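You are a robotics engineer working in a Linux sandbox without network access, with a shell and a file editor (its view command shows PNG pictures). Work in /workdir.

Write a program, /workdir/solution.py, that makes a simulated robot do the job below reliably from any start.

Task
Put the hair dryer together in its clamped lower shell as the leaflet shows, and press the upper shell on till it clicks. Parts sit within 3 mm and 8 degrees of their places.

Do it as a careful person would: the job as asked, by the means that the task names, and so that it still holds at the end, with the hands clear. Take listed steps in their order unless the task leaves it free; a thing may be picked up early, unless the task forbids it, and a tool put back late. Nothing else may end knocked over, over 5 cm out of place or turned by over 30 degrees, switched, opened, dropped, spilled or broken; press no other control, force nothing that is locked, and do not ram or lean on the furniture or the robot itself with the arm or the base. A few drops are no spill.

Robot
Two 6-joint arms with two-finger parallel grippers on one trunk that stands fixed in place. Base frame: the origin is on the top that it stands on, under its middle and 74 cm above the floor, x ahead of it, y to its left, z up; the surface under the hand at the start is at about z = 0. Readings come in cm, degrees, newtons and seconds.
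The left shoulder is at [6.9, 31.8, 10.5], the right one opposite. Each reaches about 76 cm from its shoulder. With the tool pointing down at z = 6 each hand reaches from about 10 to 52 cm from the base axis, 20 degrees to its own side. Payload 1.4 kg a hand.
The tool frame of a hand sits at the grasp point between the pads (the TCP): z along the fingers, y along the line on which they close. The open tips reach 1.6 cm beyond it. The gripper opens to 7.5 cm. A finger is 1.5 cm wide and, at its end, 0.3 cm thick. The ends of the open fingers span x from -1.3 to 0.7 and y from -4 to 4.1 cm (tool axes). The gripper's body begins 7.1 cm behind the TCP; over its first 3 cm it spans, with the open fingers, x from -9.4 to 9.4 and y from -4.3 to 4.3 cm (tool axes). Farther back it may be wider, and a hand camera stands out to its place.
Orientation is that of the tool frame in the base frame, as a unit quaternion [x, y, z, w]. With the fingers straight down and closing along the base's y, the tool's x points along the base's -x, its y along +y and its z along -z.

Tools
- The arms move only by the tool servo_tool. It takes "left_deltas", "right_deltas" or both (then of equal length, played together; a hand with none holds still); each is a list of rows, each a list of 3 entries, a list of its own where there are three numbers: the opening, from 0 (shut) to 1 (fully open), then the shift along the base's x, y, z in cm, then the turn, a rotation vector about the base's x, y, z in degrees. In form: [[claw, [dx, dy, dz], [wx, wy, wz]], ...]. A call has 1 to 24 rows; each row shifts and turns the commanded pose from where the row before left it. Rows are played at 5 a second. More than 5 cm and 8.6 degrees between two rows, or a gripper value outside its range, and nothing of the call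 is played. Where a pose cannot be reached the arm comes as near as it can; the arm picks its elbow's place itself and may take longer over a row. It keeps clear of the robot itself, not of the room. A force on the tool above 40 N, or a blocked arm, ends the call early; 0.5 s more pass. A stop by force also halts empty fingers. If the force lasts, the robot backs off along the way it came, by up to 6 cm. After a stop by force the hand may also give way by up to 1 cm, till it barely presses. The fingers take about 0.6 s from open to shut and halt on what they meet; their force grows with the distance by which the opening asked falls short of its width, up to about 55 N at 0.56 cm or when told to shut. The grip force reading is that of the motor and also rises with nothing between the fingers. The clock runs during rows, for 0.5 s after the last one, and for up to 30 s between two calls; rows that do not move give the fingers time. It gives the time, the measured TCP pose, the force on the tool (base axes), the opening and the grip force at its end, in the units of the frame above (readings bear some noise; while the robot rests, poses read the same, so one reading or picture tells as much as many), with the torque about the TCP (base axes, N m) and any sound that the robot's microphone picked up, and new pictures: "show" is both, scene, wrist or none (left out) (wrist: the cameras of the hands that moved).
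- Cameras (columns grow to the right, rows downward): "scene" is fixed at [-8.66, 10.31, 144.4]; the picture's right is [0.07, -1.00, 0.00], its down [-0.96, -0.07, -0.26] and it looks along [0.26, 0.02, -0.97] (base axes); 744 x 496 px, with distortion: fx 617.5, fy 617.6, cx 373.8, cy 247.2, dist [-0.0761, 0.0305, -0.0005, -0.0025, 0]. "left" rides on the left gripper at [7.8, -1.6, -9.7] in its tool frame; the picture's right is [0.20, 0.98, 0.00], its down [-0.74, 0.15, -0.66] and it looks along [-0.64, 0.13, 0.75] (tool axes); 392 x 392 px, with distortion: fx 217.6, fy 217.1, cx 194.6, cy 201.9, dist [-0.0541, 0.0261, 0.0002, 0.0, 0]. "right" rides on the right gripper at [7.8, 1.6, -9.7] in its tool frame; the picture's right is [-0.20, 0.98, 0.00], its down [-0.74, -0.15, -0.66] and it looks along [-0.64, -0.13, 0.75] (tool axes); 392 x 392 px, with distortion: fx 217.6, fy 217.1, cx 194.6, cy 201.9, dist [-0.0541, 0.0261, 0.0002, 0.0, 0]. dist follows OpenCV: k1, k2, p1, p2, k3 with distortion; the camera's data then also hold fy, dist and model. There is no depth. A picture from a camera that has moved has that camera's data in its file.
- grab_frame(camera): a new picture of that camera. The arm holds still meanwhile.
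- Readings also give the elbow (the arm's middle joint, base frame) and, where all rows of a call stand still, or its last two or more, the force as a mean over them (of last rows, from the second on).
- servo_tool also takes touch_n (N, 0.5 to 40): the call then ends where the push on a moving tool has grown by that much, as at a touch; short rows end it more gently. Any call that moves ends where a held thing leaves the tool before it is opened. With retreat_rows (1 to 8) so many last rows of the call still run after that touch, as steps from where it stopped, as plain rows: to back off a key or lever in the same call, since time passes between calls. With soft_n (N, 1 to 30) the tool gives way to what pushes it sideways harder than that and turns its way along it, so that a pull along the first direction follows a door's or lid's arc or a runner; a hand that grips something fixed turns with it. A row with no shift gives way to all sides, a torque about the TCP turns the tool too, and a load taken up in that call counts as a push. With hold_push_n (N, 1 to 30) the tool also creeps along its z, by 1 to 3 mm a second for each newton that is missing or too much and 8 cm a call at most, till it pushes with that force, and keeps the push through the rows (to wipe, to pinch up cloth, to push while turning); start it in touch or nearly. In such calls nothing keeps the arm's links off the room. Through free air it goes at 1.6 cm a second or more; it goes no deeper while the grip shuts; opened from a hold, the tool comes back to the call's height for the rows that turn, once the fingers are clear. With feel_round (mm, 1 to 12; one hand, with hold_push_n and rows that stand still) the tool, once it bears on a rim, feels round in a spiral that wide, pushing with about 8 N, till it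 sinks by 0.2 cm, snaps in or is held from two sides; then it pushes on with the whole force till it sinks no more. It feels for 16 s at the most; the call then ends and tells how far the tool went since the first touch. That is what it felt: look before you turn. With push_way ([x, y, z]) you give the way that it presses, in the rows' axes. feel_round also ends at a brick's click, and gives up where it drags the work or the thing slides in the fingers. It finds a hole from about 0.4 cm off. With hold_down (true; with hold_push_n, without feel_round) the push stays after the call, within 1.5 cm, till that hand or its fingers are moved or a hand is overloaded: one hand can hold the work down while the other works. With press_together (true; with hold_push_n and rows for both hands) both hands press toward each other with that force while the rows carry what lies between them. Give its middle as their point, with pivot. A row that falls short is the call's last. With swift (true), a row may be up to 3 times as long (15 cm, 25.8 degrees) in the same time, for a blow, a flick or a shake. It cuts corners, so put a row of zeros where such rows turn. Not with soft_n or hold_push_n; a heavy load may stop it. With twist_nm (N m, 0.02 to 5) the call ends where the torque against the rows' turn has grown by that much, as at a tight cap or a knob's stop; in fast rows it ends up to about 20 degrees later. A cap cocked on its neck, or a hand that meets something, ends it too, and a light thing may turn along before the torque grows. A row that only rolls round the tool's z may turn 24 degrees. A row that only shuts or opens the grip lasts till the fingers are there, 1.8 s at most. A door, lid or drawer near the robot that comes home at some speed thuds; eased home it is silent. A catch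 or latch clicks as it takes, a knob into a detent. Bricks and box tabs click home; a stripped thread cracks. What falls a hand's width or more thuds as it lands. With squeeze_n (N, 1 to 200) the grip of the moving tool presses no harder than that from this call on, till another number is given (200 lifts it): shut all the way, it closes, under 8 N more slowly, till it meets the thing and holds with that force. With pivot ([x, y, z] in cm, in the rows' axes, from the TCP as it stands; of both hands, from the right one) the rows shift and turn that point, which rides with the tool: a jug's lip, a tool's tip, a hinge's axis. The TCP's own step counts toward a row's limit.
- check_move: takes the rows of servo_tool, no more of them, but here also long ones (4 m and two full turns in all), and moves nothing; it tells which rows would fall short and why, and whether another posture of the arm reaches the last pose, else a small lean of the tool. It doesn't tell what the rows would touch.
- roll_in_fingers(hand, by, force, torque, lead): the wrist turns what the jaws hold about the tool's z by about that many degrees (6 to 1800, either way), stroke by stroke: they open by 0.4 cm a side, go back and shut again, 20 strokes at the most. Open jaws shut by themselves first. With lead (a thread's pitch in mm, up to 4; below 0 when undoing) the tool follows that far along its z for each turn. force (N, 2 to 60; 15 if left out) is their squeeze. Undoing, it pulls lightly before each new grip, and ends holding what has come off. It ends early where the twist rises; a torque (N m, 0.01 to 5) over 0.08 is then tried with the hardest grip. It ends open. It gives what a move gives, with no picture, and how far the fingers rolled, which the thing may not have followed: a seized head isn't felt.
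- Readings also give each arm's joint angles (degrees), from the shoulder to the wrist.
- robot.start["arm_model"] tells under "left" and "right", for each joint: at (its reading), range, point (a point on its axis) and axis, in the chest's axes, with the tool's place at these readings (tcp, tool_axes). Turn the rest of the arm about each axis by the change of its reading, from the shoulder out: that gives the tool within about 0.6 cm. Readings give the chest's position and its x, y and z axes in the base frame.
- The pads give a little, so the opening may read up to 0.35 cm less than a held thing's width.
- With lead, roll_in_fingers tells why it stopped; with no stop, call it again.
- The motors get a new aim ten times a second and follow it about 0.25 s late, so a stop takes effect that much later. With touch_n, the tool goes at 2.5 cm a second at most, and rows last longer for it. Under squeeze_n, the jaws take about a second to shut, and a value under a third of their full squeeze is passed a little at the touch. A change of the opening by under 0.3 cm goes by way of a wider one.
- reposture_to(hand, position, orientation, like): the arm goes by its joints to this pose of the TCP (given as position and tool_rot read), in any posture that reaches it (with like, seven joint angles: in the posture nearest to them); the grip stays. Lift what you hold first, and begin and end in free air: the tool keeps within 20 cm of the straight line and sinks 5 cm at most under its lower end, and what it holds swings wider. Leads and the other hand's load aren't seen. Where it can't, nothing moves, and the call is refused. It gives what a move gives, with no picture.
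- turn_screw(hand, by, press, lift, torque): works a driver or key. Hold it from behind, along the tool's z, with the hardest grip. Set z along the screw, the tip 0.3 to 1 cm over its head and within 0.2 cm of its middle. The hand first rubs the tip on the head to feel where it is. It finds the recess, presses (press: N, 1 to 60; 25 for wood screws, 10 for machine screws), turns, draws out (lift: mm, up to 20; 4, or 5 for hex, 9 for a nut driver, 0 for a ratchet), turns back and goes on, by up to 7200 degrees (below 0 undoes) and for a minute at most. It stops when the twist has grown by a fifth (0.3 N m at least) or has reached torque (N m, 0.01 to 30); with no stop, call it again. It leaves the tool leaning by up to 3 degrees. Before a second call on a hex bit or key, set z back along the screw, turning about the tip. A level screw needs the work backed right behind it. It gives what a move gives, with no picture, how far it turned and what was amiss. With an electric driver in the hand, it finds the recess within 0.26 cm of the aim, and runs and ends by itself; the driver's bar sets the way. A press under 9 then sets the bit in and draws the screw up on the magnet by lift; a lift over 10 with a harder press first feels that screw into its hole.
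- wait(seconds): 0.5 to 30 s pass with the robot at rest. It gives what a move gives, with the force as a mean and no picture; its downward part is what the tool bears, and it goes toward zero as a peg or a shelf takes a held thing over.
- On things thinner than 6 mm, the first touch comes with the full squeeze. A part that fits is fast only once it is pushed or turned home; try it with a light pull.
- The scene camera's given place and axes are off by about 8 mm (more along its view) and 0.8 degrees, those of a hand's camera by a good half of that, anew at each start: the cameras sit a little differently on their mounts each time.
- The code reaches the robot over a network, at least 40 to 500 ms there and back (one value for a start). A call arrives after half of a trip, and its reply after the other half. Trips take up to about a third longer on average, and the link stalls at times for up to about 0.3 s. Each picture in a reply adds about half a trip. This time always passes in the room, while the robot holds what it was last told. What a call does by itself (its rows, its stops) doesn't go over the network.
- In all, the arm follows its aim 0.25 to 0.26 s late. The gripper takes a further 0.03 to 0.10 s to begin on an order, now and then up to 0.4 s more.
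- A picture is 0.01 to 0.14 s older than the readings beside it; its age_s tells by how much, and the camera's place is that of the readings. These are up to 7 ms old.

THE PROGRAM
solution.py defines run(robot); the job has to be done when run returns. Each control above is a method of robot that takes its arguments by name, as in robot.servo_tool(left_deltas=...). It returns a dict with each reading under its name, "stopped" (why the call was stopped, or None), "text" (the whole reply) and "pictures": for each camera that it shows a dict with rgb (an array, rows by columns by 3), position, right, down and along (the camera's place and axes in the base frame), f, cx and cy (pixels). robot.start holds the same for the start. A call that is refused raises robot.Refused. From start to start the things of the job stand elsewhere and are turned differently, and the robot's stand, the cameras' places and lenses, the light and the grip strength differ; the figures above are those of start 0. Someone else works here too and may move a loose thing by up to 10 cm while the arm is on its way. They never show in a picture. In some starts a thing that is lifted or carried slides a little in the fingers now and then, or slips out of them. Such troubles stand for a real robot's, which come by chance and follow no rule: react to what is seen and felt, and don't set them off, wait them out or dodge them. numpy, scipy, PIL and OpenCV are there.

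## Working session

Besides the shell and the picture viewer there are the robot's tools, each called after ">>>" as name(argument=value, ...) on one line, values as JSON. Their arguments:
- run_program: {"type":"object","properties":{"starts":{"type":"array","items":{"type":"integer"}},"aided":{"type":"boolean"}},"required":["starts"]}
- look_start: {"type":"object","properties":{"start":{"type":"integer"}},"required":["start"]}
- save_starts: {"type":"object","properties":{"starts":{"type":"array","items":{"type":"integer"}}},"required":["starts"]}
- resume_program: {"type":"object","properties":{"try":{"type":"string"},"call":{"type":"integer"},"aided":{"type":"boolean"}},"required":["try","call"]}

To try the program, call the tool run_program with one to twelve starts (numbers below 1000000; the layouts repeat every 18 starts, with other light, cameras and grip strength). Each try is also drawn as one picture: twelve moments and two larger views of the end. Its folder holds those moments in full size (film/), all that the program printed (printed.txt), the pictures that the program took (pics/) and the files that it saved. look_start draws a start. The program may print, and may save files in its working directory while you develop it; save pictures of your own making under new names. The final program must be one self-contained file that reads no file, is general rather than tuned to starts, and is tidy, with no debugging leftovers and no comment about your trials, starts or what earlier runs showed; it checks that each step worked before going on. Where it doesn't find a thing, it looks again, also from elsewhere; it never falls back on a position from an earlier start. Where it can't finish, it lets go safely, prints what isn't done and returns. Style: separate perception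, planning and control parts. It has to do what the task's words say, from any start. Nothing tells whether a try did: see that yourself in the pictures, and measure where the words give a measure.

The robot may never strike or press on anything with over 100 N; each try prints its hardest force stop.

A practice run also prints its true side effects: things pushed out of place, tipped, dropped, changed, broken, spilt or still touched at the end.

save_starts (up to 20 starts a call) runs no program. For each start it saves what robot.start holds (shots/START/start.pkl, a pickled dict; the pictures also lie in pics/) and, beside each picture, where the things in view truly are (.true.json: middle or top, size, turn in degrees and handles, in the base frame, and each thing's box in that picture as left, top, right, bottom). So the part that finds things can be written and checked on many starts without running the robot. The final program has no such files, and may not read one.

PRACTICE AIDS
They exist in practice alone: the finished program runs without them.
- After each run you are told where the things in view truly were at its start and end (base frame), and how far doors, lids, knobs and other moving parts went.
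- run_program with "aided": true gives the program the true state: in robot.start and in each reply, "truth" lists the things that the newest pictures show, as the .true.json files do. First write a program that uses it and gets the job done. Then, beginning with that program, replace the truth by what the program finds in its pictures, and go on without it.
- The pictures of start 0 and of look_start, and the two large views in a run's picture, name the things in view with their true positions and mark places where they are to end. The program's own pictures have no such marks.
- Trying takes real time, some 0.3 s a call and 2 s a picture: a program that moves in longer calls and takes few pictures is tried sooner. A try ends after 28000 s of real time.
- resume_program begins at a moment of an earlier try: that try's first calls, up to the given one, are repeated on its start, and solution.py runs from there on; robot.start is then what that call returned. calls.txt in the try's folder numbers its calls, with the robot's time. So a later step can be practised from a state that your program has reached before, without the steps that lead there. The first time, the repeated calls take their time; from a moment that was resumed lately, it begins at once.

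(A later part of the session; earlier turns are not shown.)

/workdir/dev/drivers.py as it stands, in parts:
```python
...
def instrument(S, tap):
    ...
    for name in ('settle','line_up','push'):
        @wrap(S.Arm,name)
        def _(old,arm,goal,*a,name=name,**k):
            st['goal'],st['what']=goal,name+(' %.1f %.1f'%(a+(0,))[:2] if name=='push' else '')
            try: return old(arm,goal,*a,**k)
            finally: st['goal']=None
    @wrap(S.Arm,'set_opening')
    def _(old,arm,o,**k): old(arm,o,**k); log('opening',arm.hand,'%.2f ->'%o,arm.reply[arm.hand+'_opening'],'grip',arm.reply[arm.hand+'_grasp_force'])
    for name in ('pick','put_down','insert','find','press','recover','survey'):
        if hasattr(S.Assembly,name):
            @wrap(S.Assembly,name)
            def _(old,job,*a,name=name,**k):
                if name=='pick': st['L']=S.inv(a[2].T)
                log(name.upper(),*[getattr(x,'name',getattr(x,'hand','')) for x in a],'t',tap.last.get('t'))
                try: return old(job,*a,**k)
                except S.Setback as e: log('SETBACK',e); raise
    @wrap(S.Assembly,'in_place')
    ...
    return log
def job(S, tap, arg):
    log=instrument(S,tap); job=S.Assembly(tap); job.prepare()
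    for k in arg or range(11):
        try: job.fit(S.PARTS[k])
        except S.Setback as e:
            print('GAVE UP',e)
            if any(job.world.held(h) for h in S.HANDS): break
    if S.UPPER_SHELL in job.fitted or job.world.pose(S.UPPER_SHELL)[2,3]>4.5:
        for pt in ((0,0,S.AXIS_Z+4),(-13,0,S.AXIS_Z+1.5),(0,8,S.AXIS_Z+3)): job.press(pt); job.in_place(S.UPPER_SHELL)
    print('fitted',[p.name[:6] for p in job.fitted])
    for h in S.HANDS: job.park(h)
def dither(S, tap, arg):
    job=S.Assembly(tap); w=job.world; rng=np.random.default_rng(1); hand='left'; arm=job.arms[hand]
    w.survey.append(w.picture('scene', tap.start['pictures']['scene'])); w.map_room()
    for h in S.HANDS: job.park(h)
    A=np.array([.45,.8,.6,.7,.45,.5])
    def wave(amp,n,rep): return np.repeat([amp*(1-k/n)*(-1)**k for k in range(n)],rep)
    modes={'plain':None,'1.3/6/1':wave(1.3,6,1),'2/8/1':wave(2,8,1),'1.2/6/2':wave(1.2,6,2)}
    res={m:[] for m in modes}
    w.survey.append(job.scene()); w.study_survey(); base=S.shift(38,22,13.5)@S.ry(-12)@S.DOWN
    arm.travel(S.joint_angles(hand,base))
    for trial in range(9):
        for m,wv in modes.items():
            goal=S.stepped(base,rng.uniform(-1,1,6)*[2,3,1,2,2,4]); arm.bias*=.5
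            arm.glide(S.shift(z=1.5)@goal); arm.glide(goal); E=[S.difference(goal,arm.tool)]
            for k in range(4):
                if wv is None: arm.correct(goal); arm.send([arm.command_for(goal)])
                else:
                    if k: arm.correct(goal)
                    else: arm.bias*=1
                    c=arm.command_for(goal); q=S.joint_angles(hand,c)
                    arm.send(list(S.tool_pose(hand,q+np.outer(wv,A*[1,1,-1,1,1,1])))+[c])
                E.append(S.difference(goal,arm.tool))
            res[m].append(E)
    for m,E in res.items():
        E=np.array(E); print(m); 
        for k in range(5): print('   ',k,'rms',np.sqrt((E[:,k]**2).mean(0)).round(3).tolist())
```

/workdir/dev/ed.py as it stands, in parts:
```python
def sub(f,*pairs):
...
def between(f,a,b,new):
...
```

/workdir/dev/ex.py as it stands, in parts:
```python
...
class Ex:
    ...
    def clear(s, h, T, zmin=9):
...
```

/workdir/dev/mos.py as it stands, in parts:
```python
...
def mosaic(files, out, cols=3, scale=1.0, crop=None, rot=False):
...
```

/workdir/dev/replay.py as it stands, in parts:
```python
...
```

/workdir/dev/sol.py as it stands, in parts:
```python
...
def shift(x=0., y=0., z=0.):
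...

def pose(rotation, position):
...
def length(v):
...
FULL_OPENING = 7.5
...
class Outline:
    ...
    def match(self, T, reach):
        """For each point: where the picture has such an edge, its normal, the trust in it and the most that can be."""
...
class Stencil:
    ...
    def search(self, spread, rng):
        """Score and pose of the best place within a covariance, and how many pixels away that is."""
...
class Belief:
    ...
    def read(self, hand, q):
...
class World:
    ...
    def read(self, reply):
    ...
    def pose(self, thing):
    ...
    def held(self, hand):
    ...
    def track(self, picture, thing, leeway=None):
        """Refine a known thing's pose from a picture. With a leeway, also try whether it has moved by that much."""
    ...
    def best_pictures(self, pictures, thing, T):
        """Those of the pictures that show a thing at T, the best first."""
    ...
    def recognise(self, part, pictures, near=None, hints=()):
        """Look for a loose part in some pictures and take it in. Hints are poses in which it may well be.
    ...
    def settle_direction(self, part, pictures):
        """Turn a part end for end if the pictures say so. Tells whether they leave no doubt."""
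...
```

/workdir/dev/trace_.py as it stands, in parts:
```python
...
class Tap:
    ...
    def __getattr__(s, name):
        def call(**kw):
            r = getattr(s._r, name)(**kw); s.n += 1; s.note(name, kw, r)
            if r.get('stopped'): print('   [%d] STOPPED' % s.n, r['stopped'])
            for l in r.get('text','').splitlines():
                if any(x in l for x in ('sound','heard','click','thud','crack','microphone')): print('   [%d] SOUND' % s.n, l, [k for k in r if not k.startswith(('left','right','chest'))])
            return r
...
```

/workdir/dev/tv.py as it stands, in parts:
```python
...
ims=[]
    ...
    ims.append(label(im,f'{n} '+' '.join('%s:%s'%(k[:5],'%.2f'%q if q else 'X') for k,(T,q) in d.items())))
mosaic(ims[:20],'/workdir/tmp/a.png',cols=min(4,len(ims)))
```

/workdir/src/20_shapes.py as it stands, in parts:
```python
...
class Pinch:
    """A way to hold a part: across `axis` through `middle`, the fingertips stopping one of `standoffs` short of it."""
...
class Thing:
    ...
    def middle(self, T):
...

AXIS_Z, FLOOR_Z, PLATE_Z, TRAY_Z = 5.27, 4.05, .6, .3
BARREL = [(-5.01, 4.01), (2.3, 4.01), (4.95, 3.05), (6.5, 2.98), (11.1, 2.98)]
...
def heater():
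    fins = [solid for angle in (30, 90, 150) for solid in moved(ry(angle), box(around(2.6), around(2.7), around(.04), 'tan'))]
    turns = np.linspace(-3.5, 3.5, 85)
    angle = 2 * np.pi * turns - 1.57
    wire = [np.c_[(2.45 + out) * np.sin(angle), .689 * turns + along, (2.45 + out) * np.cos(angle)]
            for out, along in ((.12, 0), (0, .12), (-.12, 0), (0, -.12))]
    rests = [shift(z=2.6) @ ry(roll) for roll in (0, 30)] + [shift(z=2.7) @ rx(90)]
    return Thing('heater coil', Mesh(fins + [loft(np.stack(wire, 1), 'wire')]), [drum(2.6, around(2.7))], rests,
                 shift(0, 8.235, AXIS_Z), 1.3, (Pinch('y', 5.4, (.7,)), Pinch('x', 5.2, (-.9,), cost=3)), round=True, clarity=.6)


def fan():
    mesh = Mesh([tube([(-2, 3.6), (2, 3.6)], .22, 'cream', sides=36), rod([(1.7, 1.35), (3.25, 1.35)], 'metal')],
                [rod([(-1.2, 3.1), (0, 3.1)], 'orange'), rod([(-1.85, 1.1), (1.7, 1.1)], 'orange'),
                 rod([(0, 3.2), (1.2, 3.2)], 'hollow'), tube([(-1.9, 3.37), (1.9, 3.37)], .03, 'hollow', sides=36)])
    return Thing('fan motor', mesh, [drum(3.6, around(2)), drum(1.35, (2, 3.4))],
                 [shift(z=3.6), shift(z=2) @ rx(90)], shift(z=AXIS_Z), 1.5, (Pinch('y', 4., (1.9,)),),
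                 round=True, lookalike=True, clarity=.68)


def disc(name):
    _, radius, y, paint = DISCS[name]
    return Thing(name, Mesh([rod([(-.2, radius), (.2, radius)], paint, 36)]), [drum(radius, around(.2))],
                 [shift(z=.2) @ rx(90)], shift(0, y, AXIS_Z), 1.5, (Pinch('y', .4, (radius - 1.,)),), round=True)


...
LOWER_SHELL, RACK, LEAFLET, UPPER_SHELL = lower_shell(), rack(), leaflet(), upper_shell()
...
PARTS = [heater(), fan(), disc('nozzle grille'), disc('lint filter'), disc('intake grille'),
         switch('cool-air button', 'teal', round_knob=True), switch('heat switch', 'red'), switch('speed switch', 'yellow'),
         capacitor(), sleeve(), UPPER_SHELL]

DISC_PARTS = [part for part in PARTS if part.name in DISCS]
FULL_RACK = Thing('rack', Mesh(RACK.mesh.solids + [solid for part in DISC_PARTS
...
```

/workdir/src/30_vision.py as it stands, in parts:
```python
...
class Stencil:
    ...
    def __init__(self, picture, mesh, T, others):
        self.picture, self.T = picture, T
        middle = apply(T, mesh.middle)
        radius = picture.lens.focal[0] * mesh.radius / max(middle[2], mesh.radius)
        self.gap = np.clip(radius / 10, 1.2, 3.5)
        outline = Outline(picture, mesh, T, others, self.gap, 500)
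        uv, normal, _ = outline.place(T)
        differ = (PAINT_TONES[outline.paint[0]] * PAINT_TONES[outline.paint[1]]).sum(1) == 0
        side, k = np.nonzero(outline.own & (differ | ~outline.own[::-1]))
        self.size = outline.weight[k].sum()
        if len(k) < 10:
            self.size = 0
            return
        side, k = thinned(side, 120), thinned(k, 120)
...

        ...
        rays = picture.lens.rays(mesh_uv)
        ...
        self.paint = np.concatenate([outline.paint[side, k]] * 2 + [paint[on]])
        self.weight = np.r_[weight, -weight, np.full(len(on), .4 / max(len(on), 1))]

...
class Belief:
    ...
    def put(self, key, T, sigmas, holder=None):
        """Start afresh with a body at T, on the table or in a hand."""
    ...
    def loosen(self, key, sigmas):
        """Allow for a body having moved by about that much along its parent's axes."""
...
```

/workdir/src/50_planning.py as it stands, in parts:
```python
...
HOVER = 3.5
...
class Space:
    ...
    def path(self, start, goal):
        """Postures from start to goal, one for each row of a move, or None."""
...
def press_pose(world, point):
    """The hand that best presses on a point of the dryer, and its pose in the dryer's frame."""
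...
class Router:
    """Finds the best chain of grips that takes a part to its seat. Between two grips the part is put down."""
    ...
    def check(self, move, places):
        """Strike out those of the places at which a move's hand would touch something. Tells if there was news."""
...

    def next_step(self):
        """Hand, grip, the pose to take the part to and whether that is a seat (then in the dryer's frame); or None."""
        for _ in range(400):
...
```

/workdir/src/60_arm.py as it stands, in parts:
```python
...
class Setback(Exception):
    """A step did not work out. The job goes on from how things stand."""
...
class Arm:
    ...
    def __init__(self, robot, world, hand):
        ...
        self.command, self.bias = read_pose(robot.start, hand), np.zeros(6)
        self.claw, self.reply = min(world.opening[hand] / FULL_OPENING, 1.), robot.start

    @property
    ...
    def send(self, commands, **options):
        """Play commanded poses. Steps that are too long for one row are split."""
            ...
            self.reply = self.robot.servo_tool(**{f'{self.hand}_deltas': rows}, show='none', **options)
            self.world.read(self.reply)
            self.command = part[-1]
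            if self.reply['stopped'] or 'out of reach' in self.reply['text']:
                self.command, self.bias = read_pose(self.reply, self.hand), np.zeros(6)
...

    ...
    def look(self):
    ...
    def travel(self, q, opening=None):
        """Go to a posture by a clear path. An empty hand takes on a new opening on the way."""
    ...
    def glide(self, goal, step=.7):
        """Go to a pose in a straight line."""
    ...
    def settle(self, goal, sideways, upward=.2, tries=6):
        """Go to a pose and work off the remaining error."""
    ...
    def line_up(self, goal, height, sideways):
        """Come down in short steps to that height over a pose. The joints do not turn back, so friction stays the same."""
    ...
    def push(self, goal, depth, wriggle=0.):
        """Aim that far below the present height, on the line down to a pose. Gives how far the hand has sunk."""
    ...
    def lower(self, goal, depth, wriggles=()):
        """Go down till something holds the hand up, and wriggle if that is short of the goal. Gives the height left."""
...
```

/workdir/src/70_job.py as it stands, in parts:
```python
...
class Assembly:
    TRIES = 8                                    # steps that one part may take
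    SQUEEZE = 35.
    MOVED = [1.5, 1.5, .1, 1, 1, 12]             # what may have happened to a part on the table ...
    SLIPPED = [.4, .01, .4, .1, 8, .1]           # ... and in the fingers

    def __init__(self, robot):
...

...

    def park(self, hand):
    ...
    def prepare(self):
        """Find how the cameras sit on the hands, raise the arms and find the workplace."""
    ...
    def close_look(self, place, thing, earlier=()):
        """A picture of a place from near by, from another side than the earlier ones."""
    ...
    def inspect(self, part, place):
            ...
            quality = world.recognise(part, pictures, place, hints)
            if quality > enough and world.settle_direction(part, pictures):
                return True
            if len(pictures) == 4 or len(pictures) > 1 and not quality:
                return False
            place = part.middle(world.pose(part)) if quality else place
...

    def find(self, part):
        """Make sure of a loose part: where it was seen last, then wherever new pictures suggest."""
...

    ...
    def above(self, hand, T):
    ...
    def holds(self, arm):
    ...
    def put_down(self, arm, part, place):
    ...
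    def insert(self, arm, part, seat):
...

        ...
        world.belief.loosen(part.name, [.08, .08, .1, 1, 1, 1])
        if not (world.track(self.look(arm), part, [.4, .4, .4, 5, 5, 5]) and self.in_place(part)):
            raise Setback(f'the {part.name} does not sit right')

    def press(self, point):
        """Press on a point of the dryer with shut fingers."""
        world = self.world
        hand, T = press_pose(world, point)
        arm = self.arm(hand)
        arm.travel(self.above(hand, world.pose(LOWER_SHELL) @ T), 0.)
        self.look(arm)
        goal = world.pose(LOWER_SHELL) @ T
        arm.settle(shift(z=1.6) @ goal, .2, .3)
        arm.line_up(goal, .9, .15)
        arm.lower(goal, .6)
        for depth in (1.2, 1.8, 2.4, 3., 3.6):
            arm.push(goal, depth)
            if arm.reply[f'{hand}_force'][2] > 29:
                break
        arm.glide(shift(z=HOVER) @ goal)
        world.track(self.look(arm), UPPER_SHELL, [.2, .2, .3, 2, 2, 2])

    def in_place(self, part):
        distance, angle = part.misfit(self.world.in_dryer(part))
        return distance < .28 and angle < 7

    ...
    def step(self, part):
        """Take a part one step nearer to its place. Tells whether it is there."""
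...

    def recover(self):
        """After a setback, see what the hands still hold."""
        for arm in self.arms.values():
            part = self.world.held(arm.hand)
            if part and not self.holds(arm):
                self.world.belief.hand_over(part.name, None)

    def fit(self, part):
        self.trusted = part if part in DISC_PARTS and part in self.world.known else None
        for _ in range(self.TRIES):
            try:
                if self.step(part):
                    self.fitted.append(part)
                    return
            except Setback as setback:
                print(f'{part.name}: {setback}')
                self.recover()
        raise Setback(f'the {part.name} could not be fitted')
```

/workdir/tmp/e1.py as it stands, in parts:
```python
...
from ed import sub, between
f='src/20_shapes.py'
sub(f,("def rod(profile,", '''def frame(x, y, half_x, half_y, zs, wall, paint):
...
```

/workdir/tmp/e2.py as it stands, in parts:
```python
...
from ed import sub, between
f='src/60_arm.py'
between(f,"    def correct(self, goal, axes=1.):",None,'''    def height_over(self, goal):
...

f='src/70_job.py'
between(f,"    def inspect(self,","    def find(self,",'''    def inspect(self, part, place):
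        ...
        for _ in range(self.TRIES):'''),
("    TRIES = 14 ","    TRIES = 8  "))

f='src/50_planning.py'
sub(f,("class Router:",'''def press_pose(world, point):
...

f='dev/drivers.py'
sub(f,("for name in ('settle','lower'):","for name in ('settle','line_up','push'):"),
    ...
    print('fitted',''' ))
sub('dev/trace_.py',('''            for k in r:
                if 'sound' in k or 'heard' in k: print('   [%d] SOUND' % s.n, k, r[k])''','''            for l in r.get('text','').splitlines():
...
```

```bash
cd /workdir && cat > dev/lg.py <<'EOF'
# lg.py RUN FIRST LAST [regex to keep] : compact view of a run's log
import sys,re
run,a,b=sys.argv[1],int(sys.argv[2]),int(sys.argv[3]); keep=sys.argv[4] if len(sys.argv)>4 else '.'
for l in open(f'/workdir/runs/{run}/log.txt'):
    m=re.match(r'\[(\d+)\]',l)
    if m and a<=int(m[1])<=b and re.search(keep,l):
        l=re.sub(r"'size': \[.*?\], |'name': '.*?', |, 'box'.*",'',l); l=re.sub(r'\s+',' ',l).replace('[ ','[').replace(' ]',']'); l=re.sub(r'(?<![\d])0\.(\d)',r'.\1',l); print(l[:200])
EOF
python dev/lg.py 012_start12 0 400 'push|INSERT|IN PLACE|PRESS|SETBACK|ROUTE|track.*upper' | tail -75
```

```text
[19] track 3 upper shell q1.00 c.84 e.80 n204 d[.72 -.8 -.07 -.11 1.03 .28] at [51.18 -18.51 2.37] y86 err [.98 -.71 .07] y-1 (t2) 
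[19] ROUTE nozzle grille left lean10 w.4 to [41. 31.] .1 
[31] ROUTE nozzle grille left lean9 w.4 to [41. 31.] .0 
[31] INSERT left nozzle grille t None 
[48] push .8 .0 [.19 .07 .98 -.02 -.21 .05] F [.6 -.8 2.] o .29 
[49] push .8 .0 [.08 0. .31 -.01 -.08 -.06] F [-.2 -.2 .3] o .29 
[50] push .8 .0 [.06 .03 -.13 -0. -.06 -.07] F [-1. .1 .3] o .29 
[51] push .8 .0 [.03 .03 -.24 -0. .05 -.07] F [2.2 -.1 7.4] o .29 
[55] IN PLACE? nozzle grille True [.07 .01 -.19] [.21 .26] truth {'centre': [40.5, 31.2, 5.2], 'yaw': -90.0, 'tilt': 1, 'foot_top_z': [2.5, 7.8]} 
[55] ROUTE lint filter left lean10 w.4 to [41. 16.] .1 
[66] ROUTE lint filter left lean9 w.4 to [41. 16.] .1 
[66] INSERT left lint filter t None 
[80] push .8 .0 [.05 .04 .92 .18 -.14 .05] F [4. -1.5 2.2] o .31 
[81] push .8 .0 [-.01 -.01 .11 .18 -.22 -.05] F [3.8 -2.1 .7] o .31 
[82] push .8 .0 [-.1 .1 -.24 .19 -.28 .04] F [-.6 -.2 3.5] o .31 
[83] push .8 .0 [-.1 .07 -.24 .2 -.28 -.07] F [1.8 -1.2 5.2] o .31 
[87] IN PLACE? lint filter True [-.02 -.03 -.14] [.15 1.07] truth {'centre': [40.5, 16.2, 5.2], 'yaw': -90.0, 'tilt': 1, 'foot_top_z': [1.5, 8.8]} 
[87] ROUTE intake grille left lean10 w.4 to [41. 15.] .4 
[99] ROUTE intake grille left lean11 w.4 to [41. 15.] .1 
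[99] INSERT left intake grille t None 
[111] push .8 .0 [-.07 -.02 .76 .1 -.02 .01] F [1.6 -1. 1.2] o .31 
[112] push .8 .0 [-.1 -0. -.05 .11 -.12 -.1] F [2.6 -2.1 .8] o .31 
[113] push .8 .0 [-.13 -.02 -.1 -.12 -.44 -.12] F [1.5 -.7 3.9] o .31 
[117] IN PLACE? intake grille True [-.08 -.07 -.02] [.11 .57] truth {'centre': [40.5, 15.0, 5.2], 'yaw': -90.0, 'tilt': 1, 'foot_top_z': [1.5, 8.8]} 
[122] track 120 upper shell q.98 c.81 e.79 n317 d[-.07 .15 .02 .18 1.43 .05] at [51.29 -17.73 2.38] y87 err [1.09 .07 .08] y0 (t2) 
[122] ROUTE upper shell right lean40 w3.6 to [41. 20.] 1.7 
[127] track 127 upper shell q.90 c.74 e.73 n444 d[-.72 -.42 -.26 -.46 -.9 -.6] at [50.42 -18.13 2.32] y86 err [.22 -.33 .02] y-1 (t2) 
[132] track 132 upper shell q.86 c.69 e.72 n404 d[-.05 -.01 .09 .07 -.14 .06] at [50.37 -18.14 2.35] y86 err [.17 -.34 .05] y-1 (t2) 
[142] track 142 upper shell q.79 c.71 e.60 n319 d[-.11 .1 -.02 -.56 -.07 .83] at [50.2 -18.16 3.88] y87 err [0. -.26 .28] y0 (t4) loc [-.13 0. .38 .43 -.74 -.67] 
[142] ROUTE upper shell right lean41 w3.6 to [41. 19.] .7 
[142] INSERT right upper shell t None 
[146] track 146 upper shell q.74 c.60 e.62 n293 d[.01 -0. .01 -.01 -.13 .03] at [34.79 22.95 7.9] y0 err [.49 -.05 .1] y0 (t3) loc [-.13 .01 .38 .44 -.53 -.69] 
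[152] track 152 upper shell q.78 c.59 e.68 n318 d[-0. -0. .01 -.02 -.03 -.01] at [34.65 23.05 8.83] y0 err [.55 -.05 .13] y0 (t1) loc [-.13 .01 .38 .43 -.5 -.7] 
[155] push .8 .0 [-.08 -.01 .53 .18 .13 .01] F [.7 1.9 -.8] o 3.52 
[156] push .8 .0 [-.03 .03 .16 .33 -.23 -.06] F [.6 5.5 1.8] o 3.57 
[157] push .8 .0 [.04 -.04 .1 .57 -.59 -.1] F [.7 5.2 2.6] o 3.58 
[161] track 161 upper shell q.88 c.74 e.70 n415 d[-.17 -.03 -.34 -.9 .62 -.45] at [34.61 23.11 7.24] y-0 err [.41 .01 -.06] y-0 (t0) 
[161] IN PLACE? upper shell True [-.07 -.07 .07] [.12 .78] truth {'centre': [34.2, 23.1, 7.3], 'yaw': -90.0, 'tilt': 0, 'foot_top_z': [5.3, 9.2]} 
[161] PRESS t None 
[174] push .6 .0 [.02 -.06 .32 -.12 .08 -.15] F [.7 -.2 .8] o .02 
[175] push .6 .0 [.09 -.08 .12 -.14 -.02 -.25] F [3.4 -1.2 4.4] o .02 
[176] push .6 .0 [.09 -.05 .1 -.07 -.16 -.24] F [2. -1.5 5.7] o .02 
[177] push 1.2 .0 [.07 -.07 .06 -.36 -.78 -.18] F [2. -.7 9.1] o .02 
[178] push 1.8 .0 [.03 -.06 .02 -.51 -1.33 -.18] F [1.2 -1.9 12.3] o .02 
[179] push 2.4 .0 [.02 -.05 -.02 -.84 -2.06 -.13] F [.4 -1.1 13.4] o .02 
[180] push 3.0 .0 [.02 -.02 -.07 -.84 -2.53 -.25] F [-1.1 -.7 17.1] o .02 
[181] push 3.6 .0 [.02 .01 -.1 -.84 -2.89 -.13] F [-.9 -.8 20.1] o .02 
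[183] track 183 upper shell q.94 c.78 e.76 n320 d[.15 .1 -.2 .1 -.02 .76] at [34.69 23.12 7.04] y0 err [.49 .02 -.16] y0 (t0) 
[183] IN PLACE? upper shell True [.07 .03 -.13] [.15 .5] truth {'centre': [34.2, 23.1, 7.2], 'yaw': -90.0, 'tilt': 0, 'foot_top_z': [5.2, 9.1]} 
[183] PRESS t None 
[193] push .6 .0 [-0. 0. .31 -.1 .01 .01] F [-.6 -.4 1.] o .02 
[194] push .6 .0 [.11 -.05 .14 -.13 -.1 .02] F [3.3 -1.6 6.9] o .02 
[195] push 1.2 .0 [.09 -.08 .11 -.22 -.41 -.01] F [.9 -1.7 12.] o .02 
[196] push 1.8 .0 [.05 -.08 .07 -.44 -.81 .01] F [2.4 -.5 16.1] o .02 
[197] push 2.4 .0 [.05 -.06 .04 -.67 -1.22 -.03] F [.7 -1.3 20.5] o .02 
[198] push 3.0 .0 [.03 -.05 -.02 -.67 -1.22 -.03] F [1.2 -1. 25.5] o .02 
[199] push 3.6 .0 [-.08 .01 -.23 -.67 -1.22 -.03] F [-.2 -.8 28.2] o .02 
[201] track 201 upper shell q.83 c.69 e.67 n238 d[-.09 -.07 -.16 -.27 .74 -.16] at [34.69 23.13 7.08] y0 err [.49 .03 -.12] y0 (t0) 
[201] IN PLACE? upper shell True [.07 .03 -.13] [.15 .07] truth {'centre': [34.2, 23.1, 7.2], 'yaw': -90.0, 'tilt': 0, 'foot_top_z': [5.2, 9.1]} 
[201] PRESS t None 
[212] push .6 .0 [.11 .06 .27 .23 -.07 .37] F [-1.2 -.6 .4] o .02 
[213] push .6 .0 [.08 .06 .09 .15 -.06 .22] F [2.6 -1.1 7.] o .02 
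[214] push 1.2 .0 [.07 .09 .03 .13 -.59 .31] F [1.5 .1 10.9] o .02 
[215] push 1.8 .0 [.03 .09 -0. .11 -1.51 .34] F [2.2 .2 12.3] o .02 
[216] push 2.4 .0 [.03 .07 -.05 0. -1.96 .32] F [1.6 -.1 16.6] o .02 
[217] push 3.0 .0 [.04 .07 -.06 -.01 -2.42 .33] F [-.1 -.2 17.8] o .02 
[218] push 3.6 .0 [.03 .07 -.09 -.02 -2.99 .35] F [-2.4 .9 21.1] o .02 
[220] track 220 upper shell q.87 c.75 e.67 n234 d[-0. -.05 .04 .01 .27 -.1] at [34.72 23.1 7.14] y0 err [.52 0. -.06] y0 (t0) 
[220] IN PLACE? upper shell True [.06 -.01 -.09] [.11 .31] truth {'centre': [34.2, 23.1, 7.2], 'yaw': -90.0, 'tilt': 0, 'foot_top_z': [5.2, 9.1]} 
```

```bash
cd /workdir && python dev/lg.py 012_start1 0 500 'push|INSERT|IN PLACE|PRESS|SETBACK|ROUTE|track.*intake' | head -70
```

```text
[18] ROUTE nozzle grille left lean10 w.4 to [41. 31.] .1 
[36] ROUTE nozzle grille left lean10 w.4 to [42. 31.] .0 
[36] INSERT left nozzle grille t None 
[52] push .8 .0 [0. -.04 .96 -.12 -.14 .18] F [2.6 -.9 1.3] o .29 
[53] push .8 .0 [.09 -.04 .39 -.11 -.49 .02] F [.9 .6 1.5] o .29 
[54] push .8 .0 [.04 -.02 -.13 -0. -.49 .04] F [1.3 .7 .9] o .29 
[55] push .8 .0 [.01 -.03 -.25 -.01 -.6 .04] F [2. .2 4.5] o .29 
[59] IN PLACE? nozzle grille True [.05 .13 -.2] [.24 1.11] truth {'centre': [40.5, 31.3, 5.1], 'yaw': -90.0, 'tilt': 4, 'foot_top_z': [2.5, 7.8]} 
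[59] ROUTE lint filter left lean10 w.4 to [41. 16.] .2 
[69] ROUTE lint filter left lean10 w.4 to [41. 16.] .1 
[69] INSERT left lint filter t None 
[83] push .8 .0 [.02 0. -.09 -.12 -.27 -.05] F [2.4 -1.4 1.8] o .36 
[84] push .8 .0 [.04 -.01 -.12 -.12 -.38 -.02] F [4.7 -1.2 5.] o .36 
[88] IN PLACE? lint filter True [.04 -.05 -.11] [.12 .52] truth {'centre': [40.5, 16.2, 5.2], 'yaw': -90.0, 'tilt': 2, 'foot_top_z': [1.5, 8.8]} 
[88] ROUTE intake grille left lean10 w.4 to [41. 14.] .4 
[91] track 91 intake grille q1.05 c.88 e.85 n73 d[.01 -.01 0. .5 -.01 -.17] at [33.98 48.45 4.14] y-2 err [1.48 -.55 .04] y-2 (t0) 
[95] track 95 intake grille q1.03 c.90 e.80 n77 d[.01 0. .01 .02 0. -.03] at [33.95 48.45 4.14] y-1 err [1.45 -.55 .04] y-1 (t0) 
[103] track 103 intake grille q1.00 c.89 e.75 n73 d[-.02 0. 0. -.16 .23 .02] at [33.82 48.3 7.02] y-1 err [1.42 -.6 .02] y-1 (t1) loc [.07 .01 -0. .16 .39 -.05] 
[103] ROUTE intake grille left lean10 w.4 to [41. 14.] .1 
[103] INSERT left intake grille t None 
[106] track 106 intake grille q.75 c.56 e.67 n69 d[-0. -0. .01 -.05 .01 -.07] at [41.43 14.72 8.69] y-1 err [.83 -.68 -.01] y-1 (t1) loc [.07 .01 -.01 .21 .35 .01] 
[111] track 111 intake grille q.70 c.38 e.86 n58 d[-0. 0. 0. .02 .02 -.03] at [41.23 14.29 7.41] y-1 err [.83 -.71 .01] y-1 (t0) loc [.07 .01 -.02 .19 .35 .04] 
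[118] push .8 .0 [-.03 .06 .38 .21 .06 .11] F [2.6 -1.1 1.] o .31 
[119] push .8 .0 [-.02 .02 -.12 -.05 -.39 .11] F [2.7 .7 3.9] o .31 
[120] push .8 .0 [-.01 .02 -.16 -.2 -.49 .18] F [4.1 -1.2 5.8] o .31 
[124] track 124 intake grille q.86 c.84 e.59 n76 d[-.1 .33 .26 -9.73 .48 -5.6] at [41.19 14.71 5.35] y-7 err [.69 -.29 .25] y-7 (t3) 
[124] IN PLACE? intake grille False [-.08 .36 .15] [.4 11.24] truth {'centre': [40.5, 15.0, 5.1], 'yaw': -90.0, 'tilt': 3, 'foot_top_z': [1.4, 8.9]} 
[124] SETBACK the intake grille does not sit right 
[128] track 128 intake grille q.84 c.83 e.57 n50 d[-.35 -.14 .34 .78 1.26 .37] at [40.87 14.41 5.69] y-9 err [.37 -.59 .59] y-9 (t3) 
[130] track 130 intake grille q.69 c.64 e.49 n50 d[.12 .09 -.15 -.13 1.03 -.57] at [41.16 14.51 5.16] y-9 err [.66 -.49 .06] y-9 (t3) 
[130] IN PLACE? intake grille False [-.1 .18 -.04] [.2 15.03] truth {'centre': [40.5, 15.0, 5.1], 'yaw': -90.0, 'tilt': 3, 'foot_top_z': [1.4, 8.9]} 
[130] ROUTE intake grille NONE 
[134] track 134 intake grille FAIL at [42.56 16.68 .79] y179 err [2.06 1.68 -4.31] y-1 (t3) 
[134] ROUTE intake grille NONE 
[179] SETBACK the intake grille was not found 
[217] SETBACK the intake grille was not found 
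[258] SETBACK the intake grille was not found 
[299] SETBACK the intake grille was not found 
[305] ROUTE upper shell right lean20 w3.6 to [20. -7.] > left lean0 w3.6 to [41. 19.] 3.1 
[322] ROUTE upper shell right lean20 w3.6 to [20. -7.] > left lean0 w3.6 to [41. 19.] 2.5 
[331] push .6 .0 [-.06 -.08 .44 .05 -.07 .01] F [0. 0. .3] o 3.54 
[332] push .6 .0 [-.03 -.08 .22 .12 -.14 -.05] F [-.2 -.1 2.] o 3.54 
[333] push .6 .0 [.02 -.02 .12 .18 -.22 -.13] F [-.6 -.6 3.5] o 3.54 
[337] ROUTE upper shell left lean0 w3.6 to [41. 19.] .1 
[351] ROUTE upper shell left lean0 w3.6 to [41. 19.] .1 
[351] INSERT left upper shell t None 
[361] push .8 .0 [.01 -.06 1.22 -.34 -.09 .03] F [2.3 -.2 .4] o 3.53 
[362] push .8 .0 [.06 -.15 .71 -.48 -.42 -.03] F [.9 1.2 .6] o 3.53 
[363] push .8 .0 [-.04 -.06 .16 -.38 -.41 .05] F [2.2 -.1 .6] o 3.53 
[364] push .8 .0 [-.01 -.05 .08 -.38 -.4 .02] F [.4 -.2 2.2] o 3.53 
[368] IN PLACE? upper shell True [.01 -.03 .1] [.11 .39] truth {'centre': [34.1, 23.1, 7.3], 'yaw': -90.0, 'tilt': 0, 'foot_top_z': [5.3, 9.2]} 
[368] PRESS t None 
[378] push .6 .0 [-.05 -0. .11 .3 .25 -.01] F [3.1 -.9 2.6] o .0 
[379] push .6 .0 [-.07 -.03 .09 .17 -.2 -.04] F [3.9 -1.3 5.3] o .0 
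[380] push 1.2 .0 [-.1 .02 .07 -.21 -1.02 -0.] F [2.9 -.2 9.5] o .0 
[381] push 1.8 .0 [-.1 .01 .02 -.18 -1.27 .05] F [2.2 -.7 13.2] o .0 
[382] push 2.4 .0 [-.12 .04 .02 -.22 -2.2 -.06] F [.4 -1.5 14.3] o .0 
[383] push 3.0 .0 [-.12 .06 -.01 -.25 -2.31 -.08] F [-.2 -.6 16.6] o .0 
[384] push 3.6 .0 [-.13 .06 -.02 -.27 -3.14 -.07] F [-.8 -.2 18.9] o .0 
[386] IN PLACE? upper shell True [-.01 -.01 .05] [.05 .44] truth {'centre': [34.1, 23.1, 7.2], 'yaw': -90.0, 'tilt': 0, 'foot_top_z': [5.2, 9.1]} 
[386] PRESS t None 
[396] push .6 .0 [.09 -.12 .37 -.13 -.21 0.] F [.3 -.3 1.1] o .0 
[397] push .6 .0 [0. -.08 .08 -.1 -.09 0.] F [1.4 -1.2 4.8] o .0 
[398] push .6 .0 [.01 -.09 .06 -.1 -.09 .01] F [2.4 -1.2 8.6] o .0 
[399] push 1.2 .0 [-0. -.08 .05 -.37 -.59 .01] F [1.9 -1.2 12.2] o .0 
[400] push 1.8 .0 [.03 -.09 .04 -.41 -.7 .01] F [2.1 -1.4 16.5] o .0 
[401] push 2.4 .0 [.02 -.09 .03 -.65 -1.09 .01] F [2.7 -1.3 20.7] o .0 
[402] push 3.0 .0 [-.07 -.08 -.05 -.72 -1.3 .05] F [1.8 -.6 23.5] o .0 
[403] push 3.6 .0 [-.16 -.03 -.23 -.65 -1.08 .04] F [.6 .1 27.6] o .0 
[405] IN PLACE? upper shell True [-.13 -.06 .1] [.17 1.] truth {'centre': [34.1, 23.1, 7.2], 'yaw': -90.0, 'tilt': 0, 'foot_top_z': [5.2, 9.1]} 
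```

```bash
cd /workdir && python - <<'EOF'
import re
s=open('dev/tv.py').read()
s=s.replace("mosaic(ims[:20],","mosaic(ims[:8],")
open('dev/tv.py','w').write(s)
EOF
rm -f tmp/a.png; python dev/tv.py 012_start1 95 135 intake z
```

```text
(no output)
```

View /workdir/tmp/a.png

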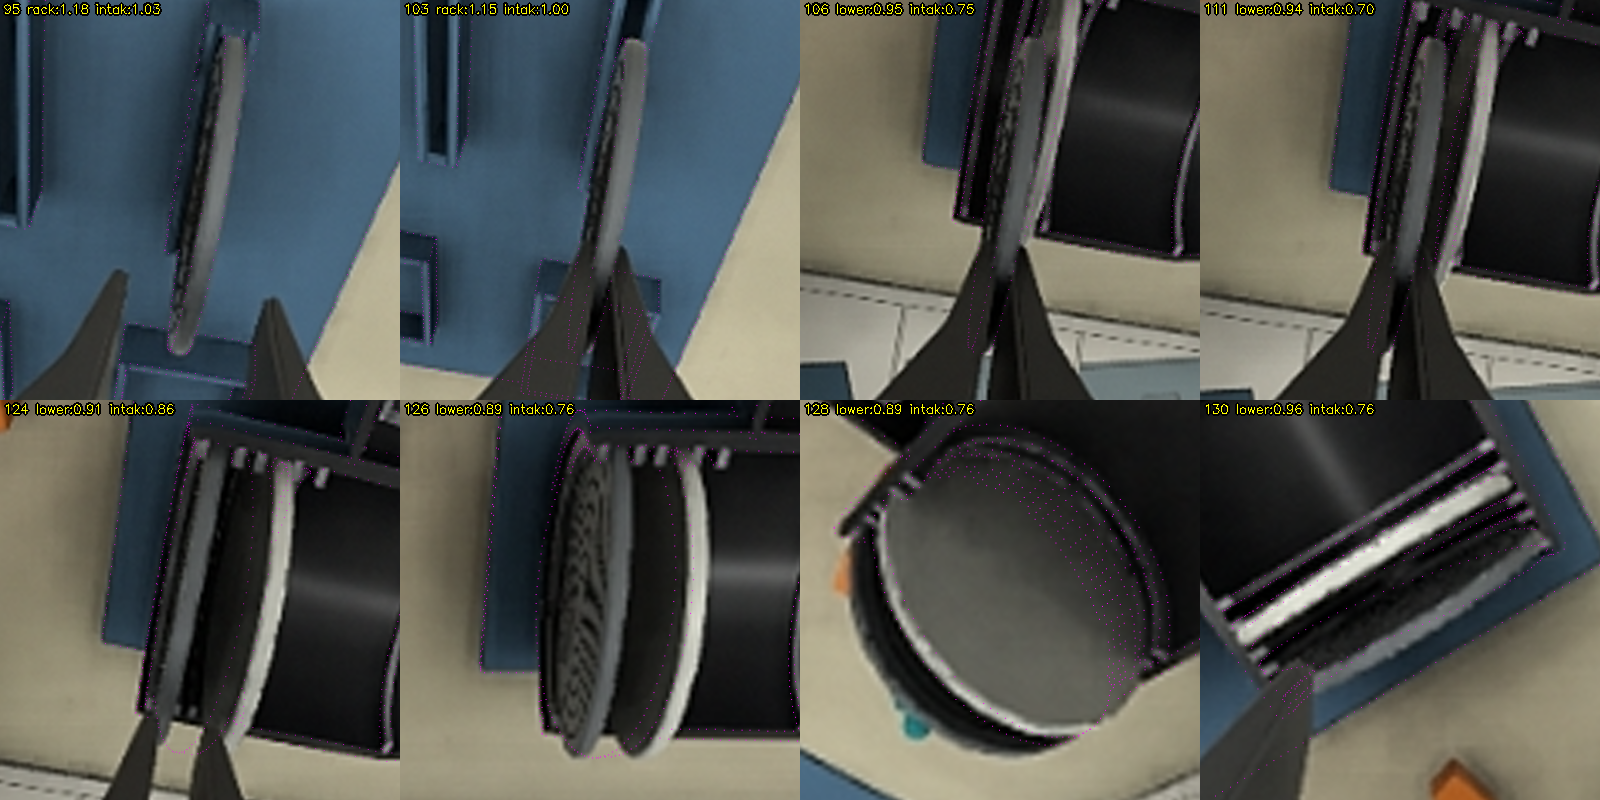

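```bash
cd /workdir && cat > tmp/e3.py <<'EOF'
import sys; sys.path.insert(0,'dev')
from ed import sub, between
f='src/30_vision.py'
sub(f,("self.weight = np.r_[weight, -weight, np.full(len(on), .4 / max(len(on), 1))]","self.weight = np.r_[weight, -weight * differ[k], np.full(len(on), .4 / max(len(on), 1))]"))
f='src/20_shapes.py'
sub(f,("AXIS_Z, FLOOR_Z, PLATE_Z, TRAY_Z = 5.27, 4.05, .6, .3","AXIS_Z, BEDDED_Z, FLOOR_Z, PLATE_Z, TRAY_Z = 5.27, 5.18, 4.05, .6, .3"),
("shift(0, 8.235, AXIS_Z)","shift(0, 8.235, BEDDED_Z)"),("shift(z=AXIS_Z), 1.5, (Pinch('y', 4.","shift(z=BEDDED_Z), 1.5, (Pinch('y', 4."),("shift(0, y, AXIS_Z)","shift(0, y, BEDDED_Z)"))
f='src/60_arm.py'
sub(f,("            self.world.read(self.reply)\n","            self.world.read(self.reply)\n            self.clicked |= any(word in str(self.reply.get('heard')) for word in ('snap', 'click'))\n"),
("        self.claw, self.reply = min(world.opening[hand] / FULL_OPENING, 1.), robot.start\n","        self.claw, self.reply, self.clicked = min(world.opening[hand] / FULL_OPENING, 1.), robot.start, False\n"))
f='src/70_job.py'
sub(f,('''        if not (world.track(self.look(arm), part, [.4, .4, .4, 5, 5, 5]) and self.in_place(part)):
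            raise Setback(f'the {part.name} does not sit right')
''','''        picture = self.look(arm)
        if not ((world.track(picture, part) or world.track(picture, part, self.NUDGED)) and self.in_place(part)):
            raise Setback(f'the {part.name} does not sit right')
'''),
("    SLIPPED = [.4, .01, .4, .1, 8, .1]           # ... and in the fingers\n" if False else "# ... and in the fingers\n","# ... in the fingers ...\n    NUDGED = [.4, .4, .4, 5, 5, 5]               # ... and in the dryer\n"),
('''            if quality > enough and world.settle_direction(part, pictures):
                return True
''','''            if quality > enough and world.settle_direction(part, pictures):
                self.check_neighbours(part, pictures)
                return True
'''),
("    def find(self, part):",'''    def check_neighbours(self, part, pictures):
        """Bring the loose parts around a part up to date, so that the hand keeps clear of them."""
        world = self.world
        for other in PARTS:
            if other in world.known and other not in [part, *self.fitted, *DISC_PARTS]:
                T = world.pose(other)
                near = length(other.middle(T) - part.middle(world.pose(part))) < 10 + other.mesh.radius
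                views = world.best_pictures(pictures, other, T)[:2] if near else []
                if views and not any([world.track(picture, other, self.MOVED) for picture in views]):
                    if not world.recognise(other, pictures, other.middle(T)):
                        world.put(other, T, self.MOVED)

    def find(self, part):'''))
between(f,"    def press(self, point):","    def in_place(self,",'''    def press(self, point):
        """Press on a point of the upper shell with shut fingers, harder and harder till it clicks."""
        world = self.world
        hand, T = press_pose(world, point) or (None, None)
        if hand is None:
            raise Setback('no hand can press there')
        arm = self.arm(hand)
        arm.travel(self.above(hand, world.pose(LOWER_SHELL) @ T), 0.)
        self.look(arm)
        goal = world.pose(LOWER_SHELL) @ T
        arm.settle(shift(z=1.6) @ goal, .2, .3)
        arm.line_up(goal, .9, .15)
        arm.lower(goal, .6)
        for depth in (1.4, 2.2, 3., 3.6):
            arm.push(goal, depth)
            if arm.clicked or arm.reply[f'{hand}_force'][2] > 25:
                break
        arm.glide(shift(z=HOVER) @ goal)
        world.track(self.look(arm), UPPER_SHELL, self.NUDGED)

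''')
between(f,"    def recover(self):",None,'''    def recover(self):
        """After a setback, see what the hands still hold, and take them out of the work."""
        world = self.world
        for arm in self.arms.values():
            with suppress(Setback):
                arm.send([arm.command] * 3)
            part = world.held(arm.hand)
            if part and not self.holds(arm):
                T = world.pose(part)
                world.put(part, shift(z=min(0, part.seat[2, 3] - T[2, 3])) @ T, self.MOVED)

    def fit(self, part):
        """Bring a part to its place."""
        self.trusted = part if part in DISC_PARTS and part in self.world.known else None
        setbacks = []
        for _ in range(self.TRIES):
            try:
                if self.step(part):
                    self.fitted.append(part)
                    return
            except Setback as setback:
                print(f'{part.name}: {setback}')
                self.recover()
                setbacks.append(str(setback))
                if setbacks.count(setbacks[-1]) == self.PATIENCE:
                    break
        raise Setback(f'the {part.name} could not be fitted')

    def check_inside(self):
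        """Look at all that has been fitted. Gives the parts that are not in their places."""
        world, doubted = self.world, list(self.fitted)
        for part in doubted:
            world.belief.loosen(part.name, [.05, .05, .05, 1, 1, 1])
        pictures = []
        while doubted and len(pictures) < 6:
            pictures.append(self.close_look(doubted[0].middle(world.pose(doubted[0])), doubted[0], pictures[-1:]))
            shown = [part for part in doubted if world.best_pictures(pictures[-1:], part, world.pose(part))]
            good = [part for part in shown if world.track(pictures[-1], part) and self.in_place(part)]
            doubted = [part for part in doubted[1:] + doubted[:1] if part not in good]
        return [part for part in PARTS if part in doubted]

    def close(self):
        """Set the upper shell on and press it till it clicks."""
        for arm in self.arms.values():
            arm.clicked = False
        self.fit(UPPER_SHELL)
        for point in PRESS_POINTS:
            try:
                self.press(point)
            except Setback as setback:
                print(f'pressing: {setback}')
                self.recover()
            if any(arm.clicked for arm in self.arms.values()):
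                return
        raise Setback('the upper shell did not click')

    def withdraw(self):
        """Put down what is still held and take the hands clear."""
        for arm in self.arms.values():
            part = self.world.held(arm.hand)
            if part:
                with suppress(Setback):
                    place = Router(self.world, part).free_place()
                    if place is not None:
                        self.put_down(self.arm(arm.hand), part, place)
            with suppress(Setback):
                self.park(arm.hand)

    def run(self):
        try:
            self.prepare()
            for part in PARTS[:-1]:
                self.fit(part)
            for part in self.check_inside():
                self.fitted.remove(part)
                self.fit(part)
            self.close()
            print('The hair dryer is assembled and its upper shell has clicked home.')
        except Setback as setback:
            missing = ', '.join(part.name for part in PARTS if part not in self.fitted) or 'none'
            print(f'Not done: {setback}. Parts that are not in their places: {missing}.')
        self.withdraw()


def run(robot):
    Assembly(robot).run()
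''')
sub(f,("    SQUEEZE = 35.\n","    PATIENCE = 3                                 # times that the same setback may come\n    SQUEEZE = 35.\n"),("    TRIES = 8  ","    TRIES = 14 "))
sub('src/20_shapes.py',("DISC_PARTS = [","PRESS_POINTS = [(0, 0, AXIS_Z + 4), (-13.5, 0, AXIS_Z + 1.5), (0, 8, AXIS_Z + 3), (0, 0, AXIS_Z + 4)]\nDISC_PARTS = ["))
sub('src/50_planning.py',("    def next_step(self):",'''    def free_place(self):
        """A place on the table at which the part that is held can be put down, or None."""
        spots = np.arange(self.seat_count, len(self.places) - 1)
        self.check(-1, spots[np.argsort((self.costs[-1] + self.place_costs)[spots])[:100]])
        costs = np.where(self.checked[-1], self.costs[-1] + self.place_costs, np.inf)[spots]
        return self.places[spots[costs.argmin()]] if np.isfinite(costs.min()) else None

    def next_step(self):'''))
between('dev/drivers.py',"def job(S, tap, arg):","def dither(",'''def job(S, tap, arg):
    log=instrument(S,tap); job=S.Assembly(tap)
    if arg is None: return job.run()
    job.prepare()
    for k in arg:
        try: job.fit(S.PARTS[k]) if k<10 else job.close()
        except S.Setback as e:
            print('GAVE UP',e)
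            if any(job.world.held(h) for h in S.HANDS): break
    print('fitted',[p.name[:6] for p in job.fitted])
    job.withdraw()
''')
sub('dev/drivers.py',("'recover','survey'):","'recover','survey','check_inside'):"))
sub('dev/trace_.py',("print('   [%d] SOUND' % s.n, l, [k for k in r if not k.startswith(('left','right','chest'))])","print('   [%d]' % s.n, l)"))
EOF
python tmp/e3.py && ./build.sh job && python -c "
import sys; sys.path.insert(0,'dev'); import sol"
```

```text
(no output)
```

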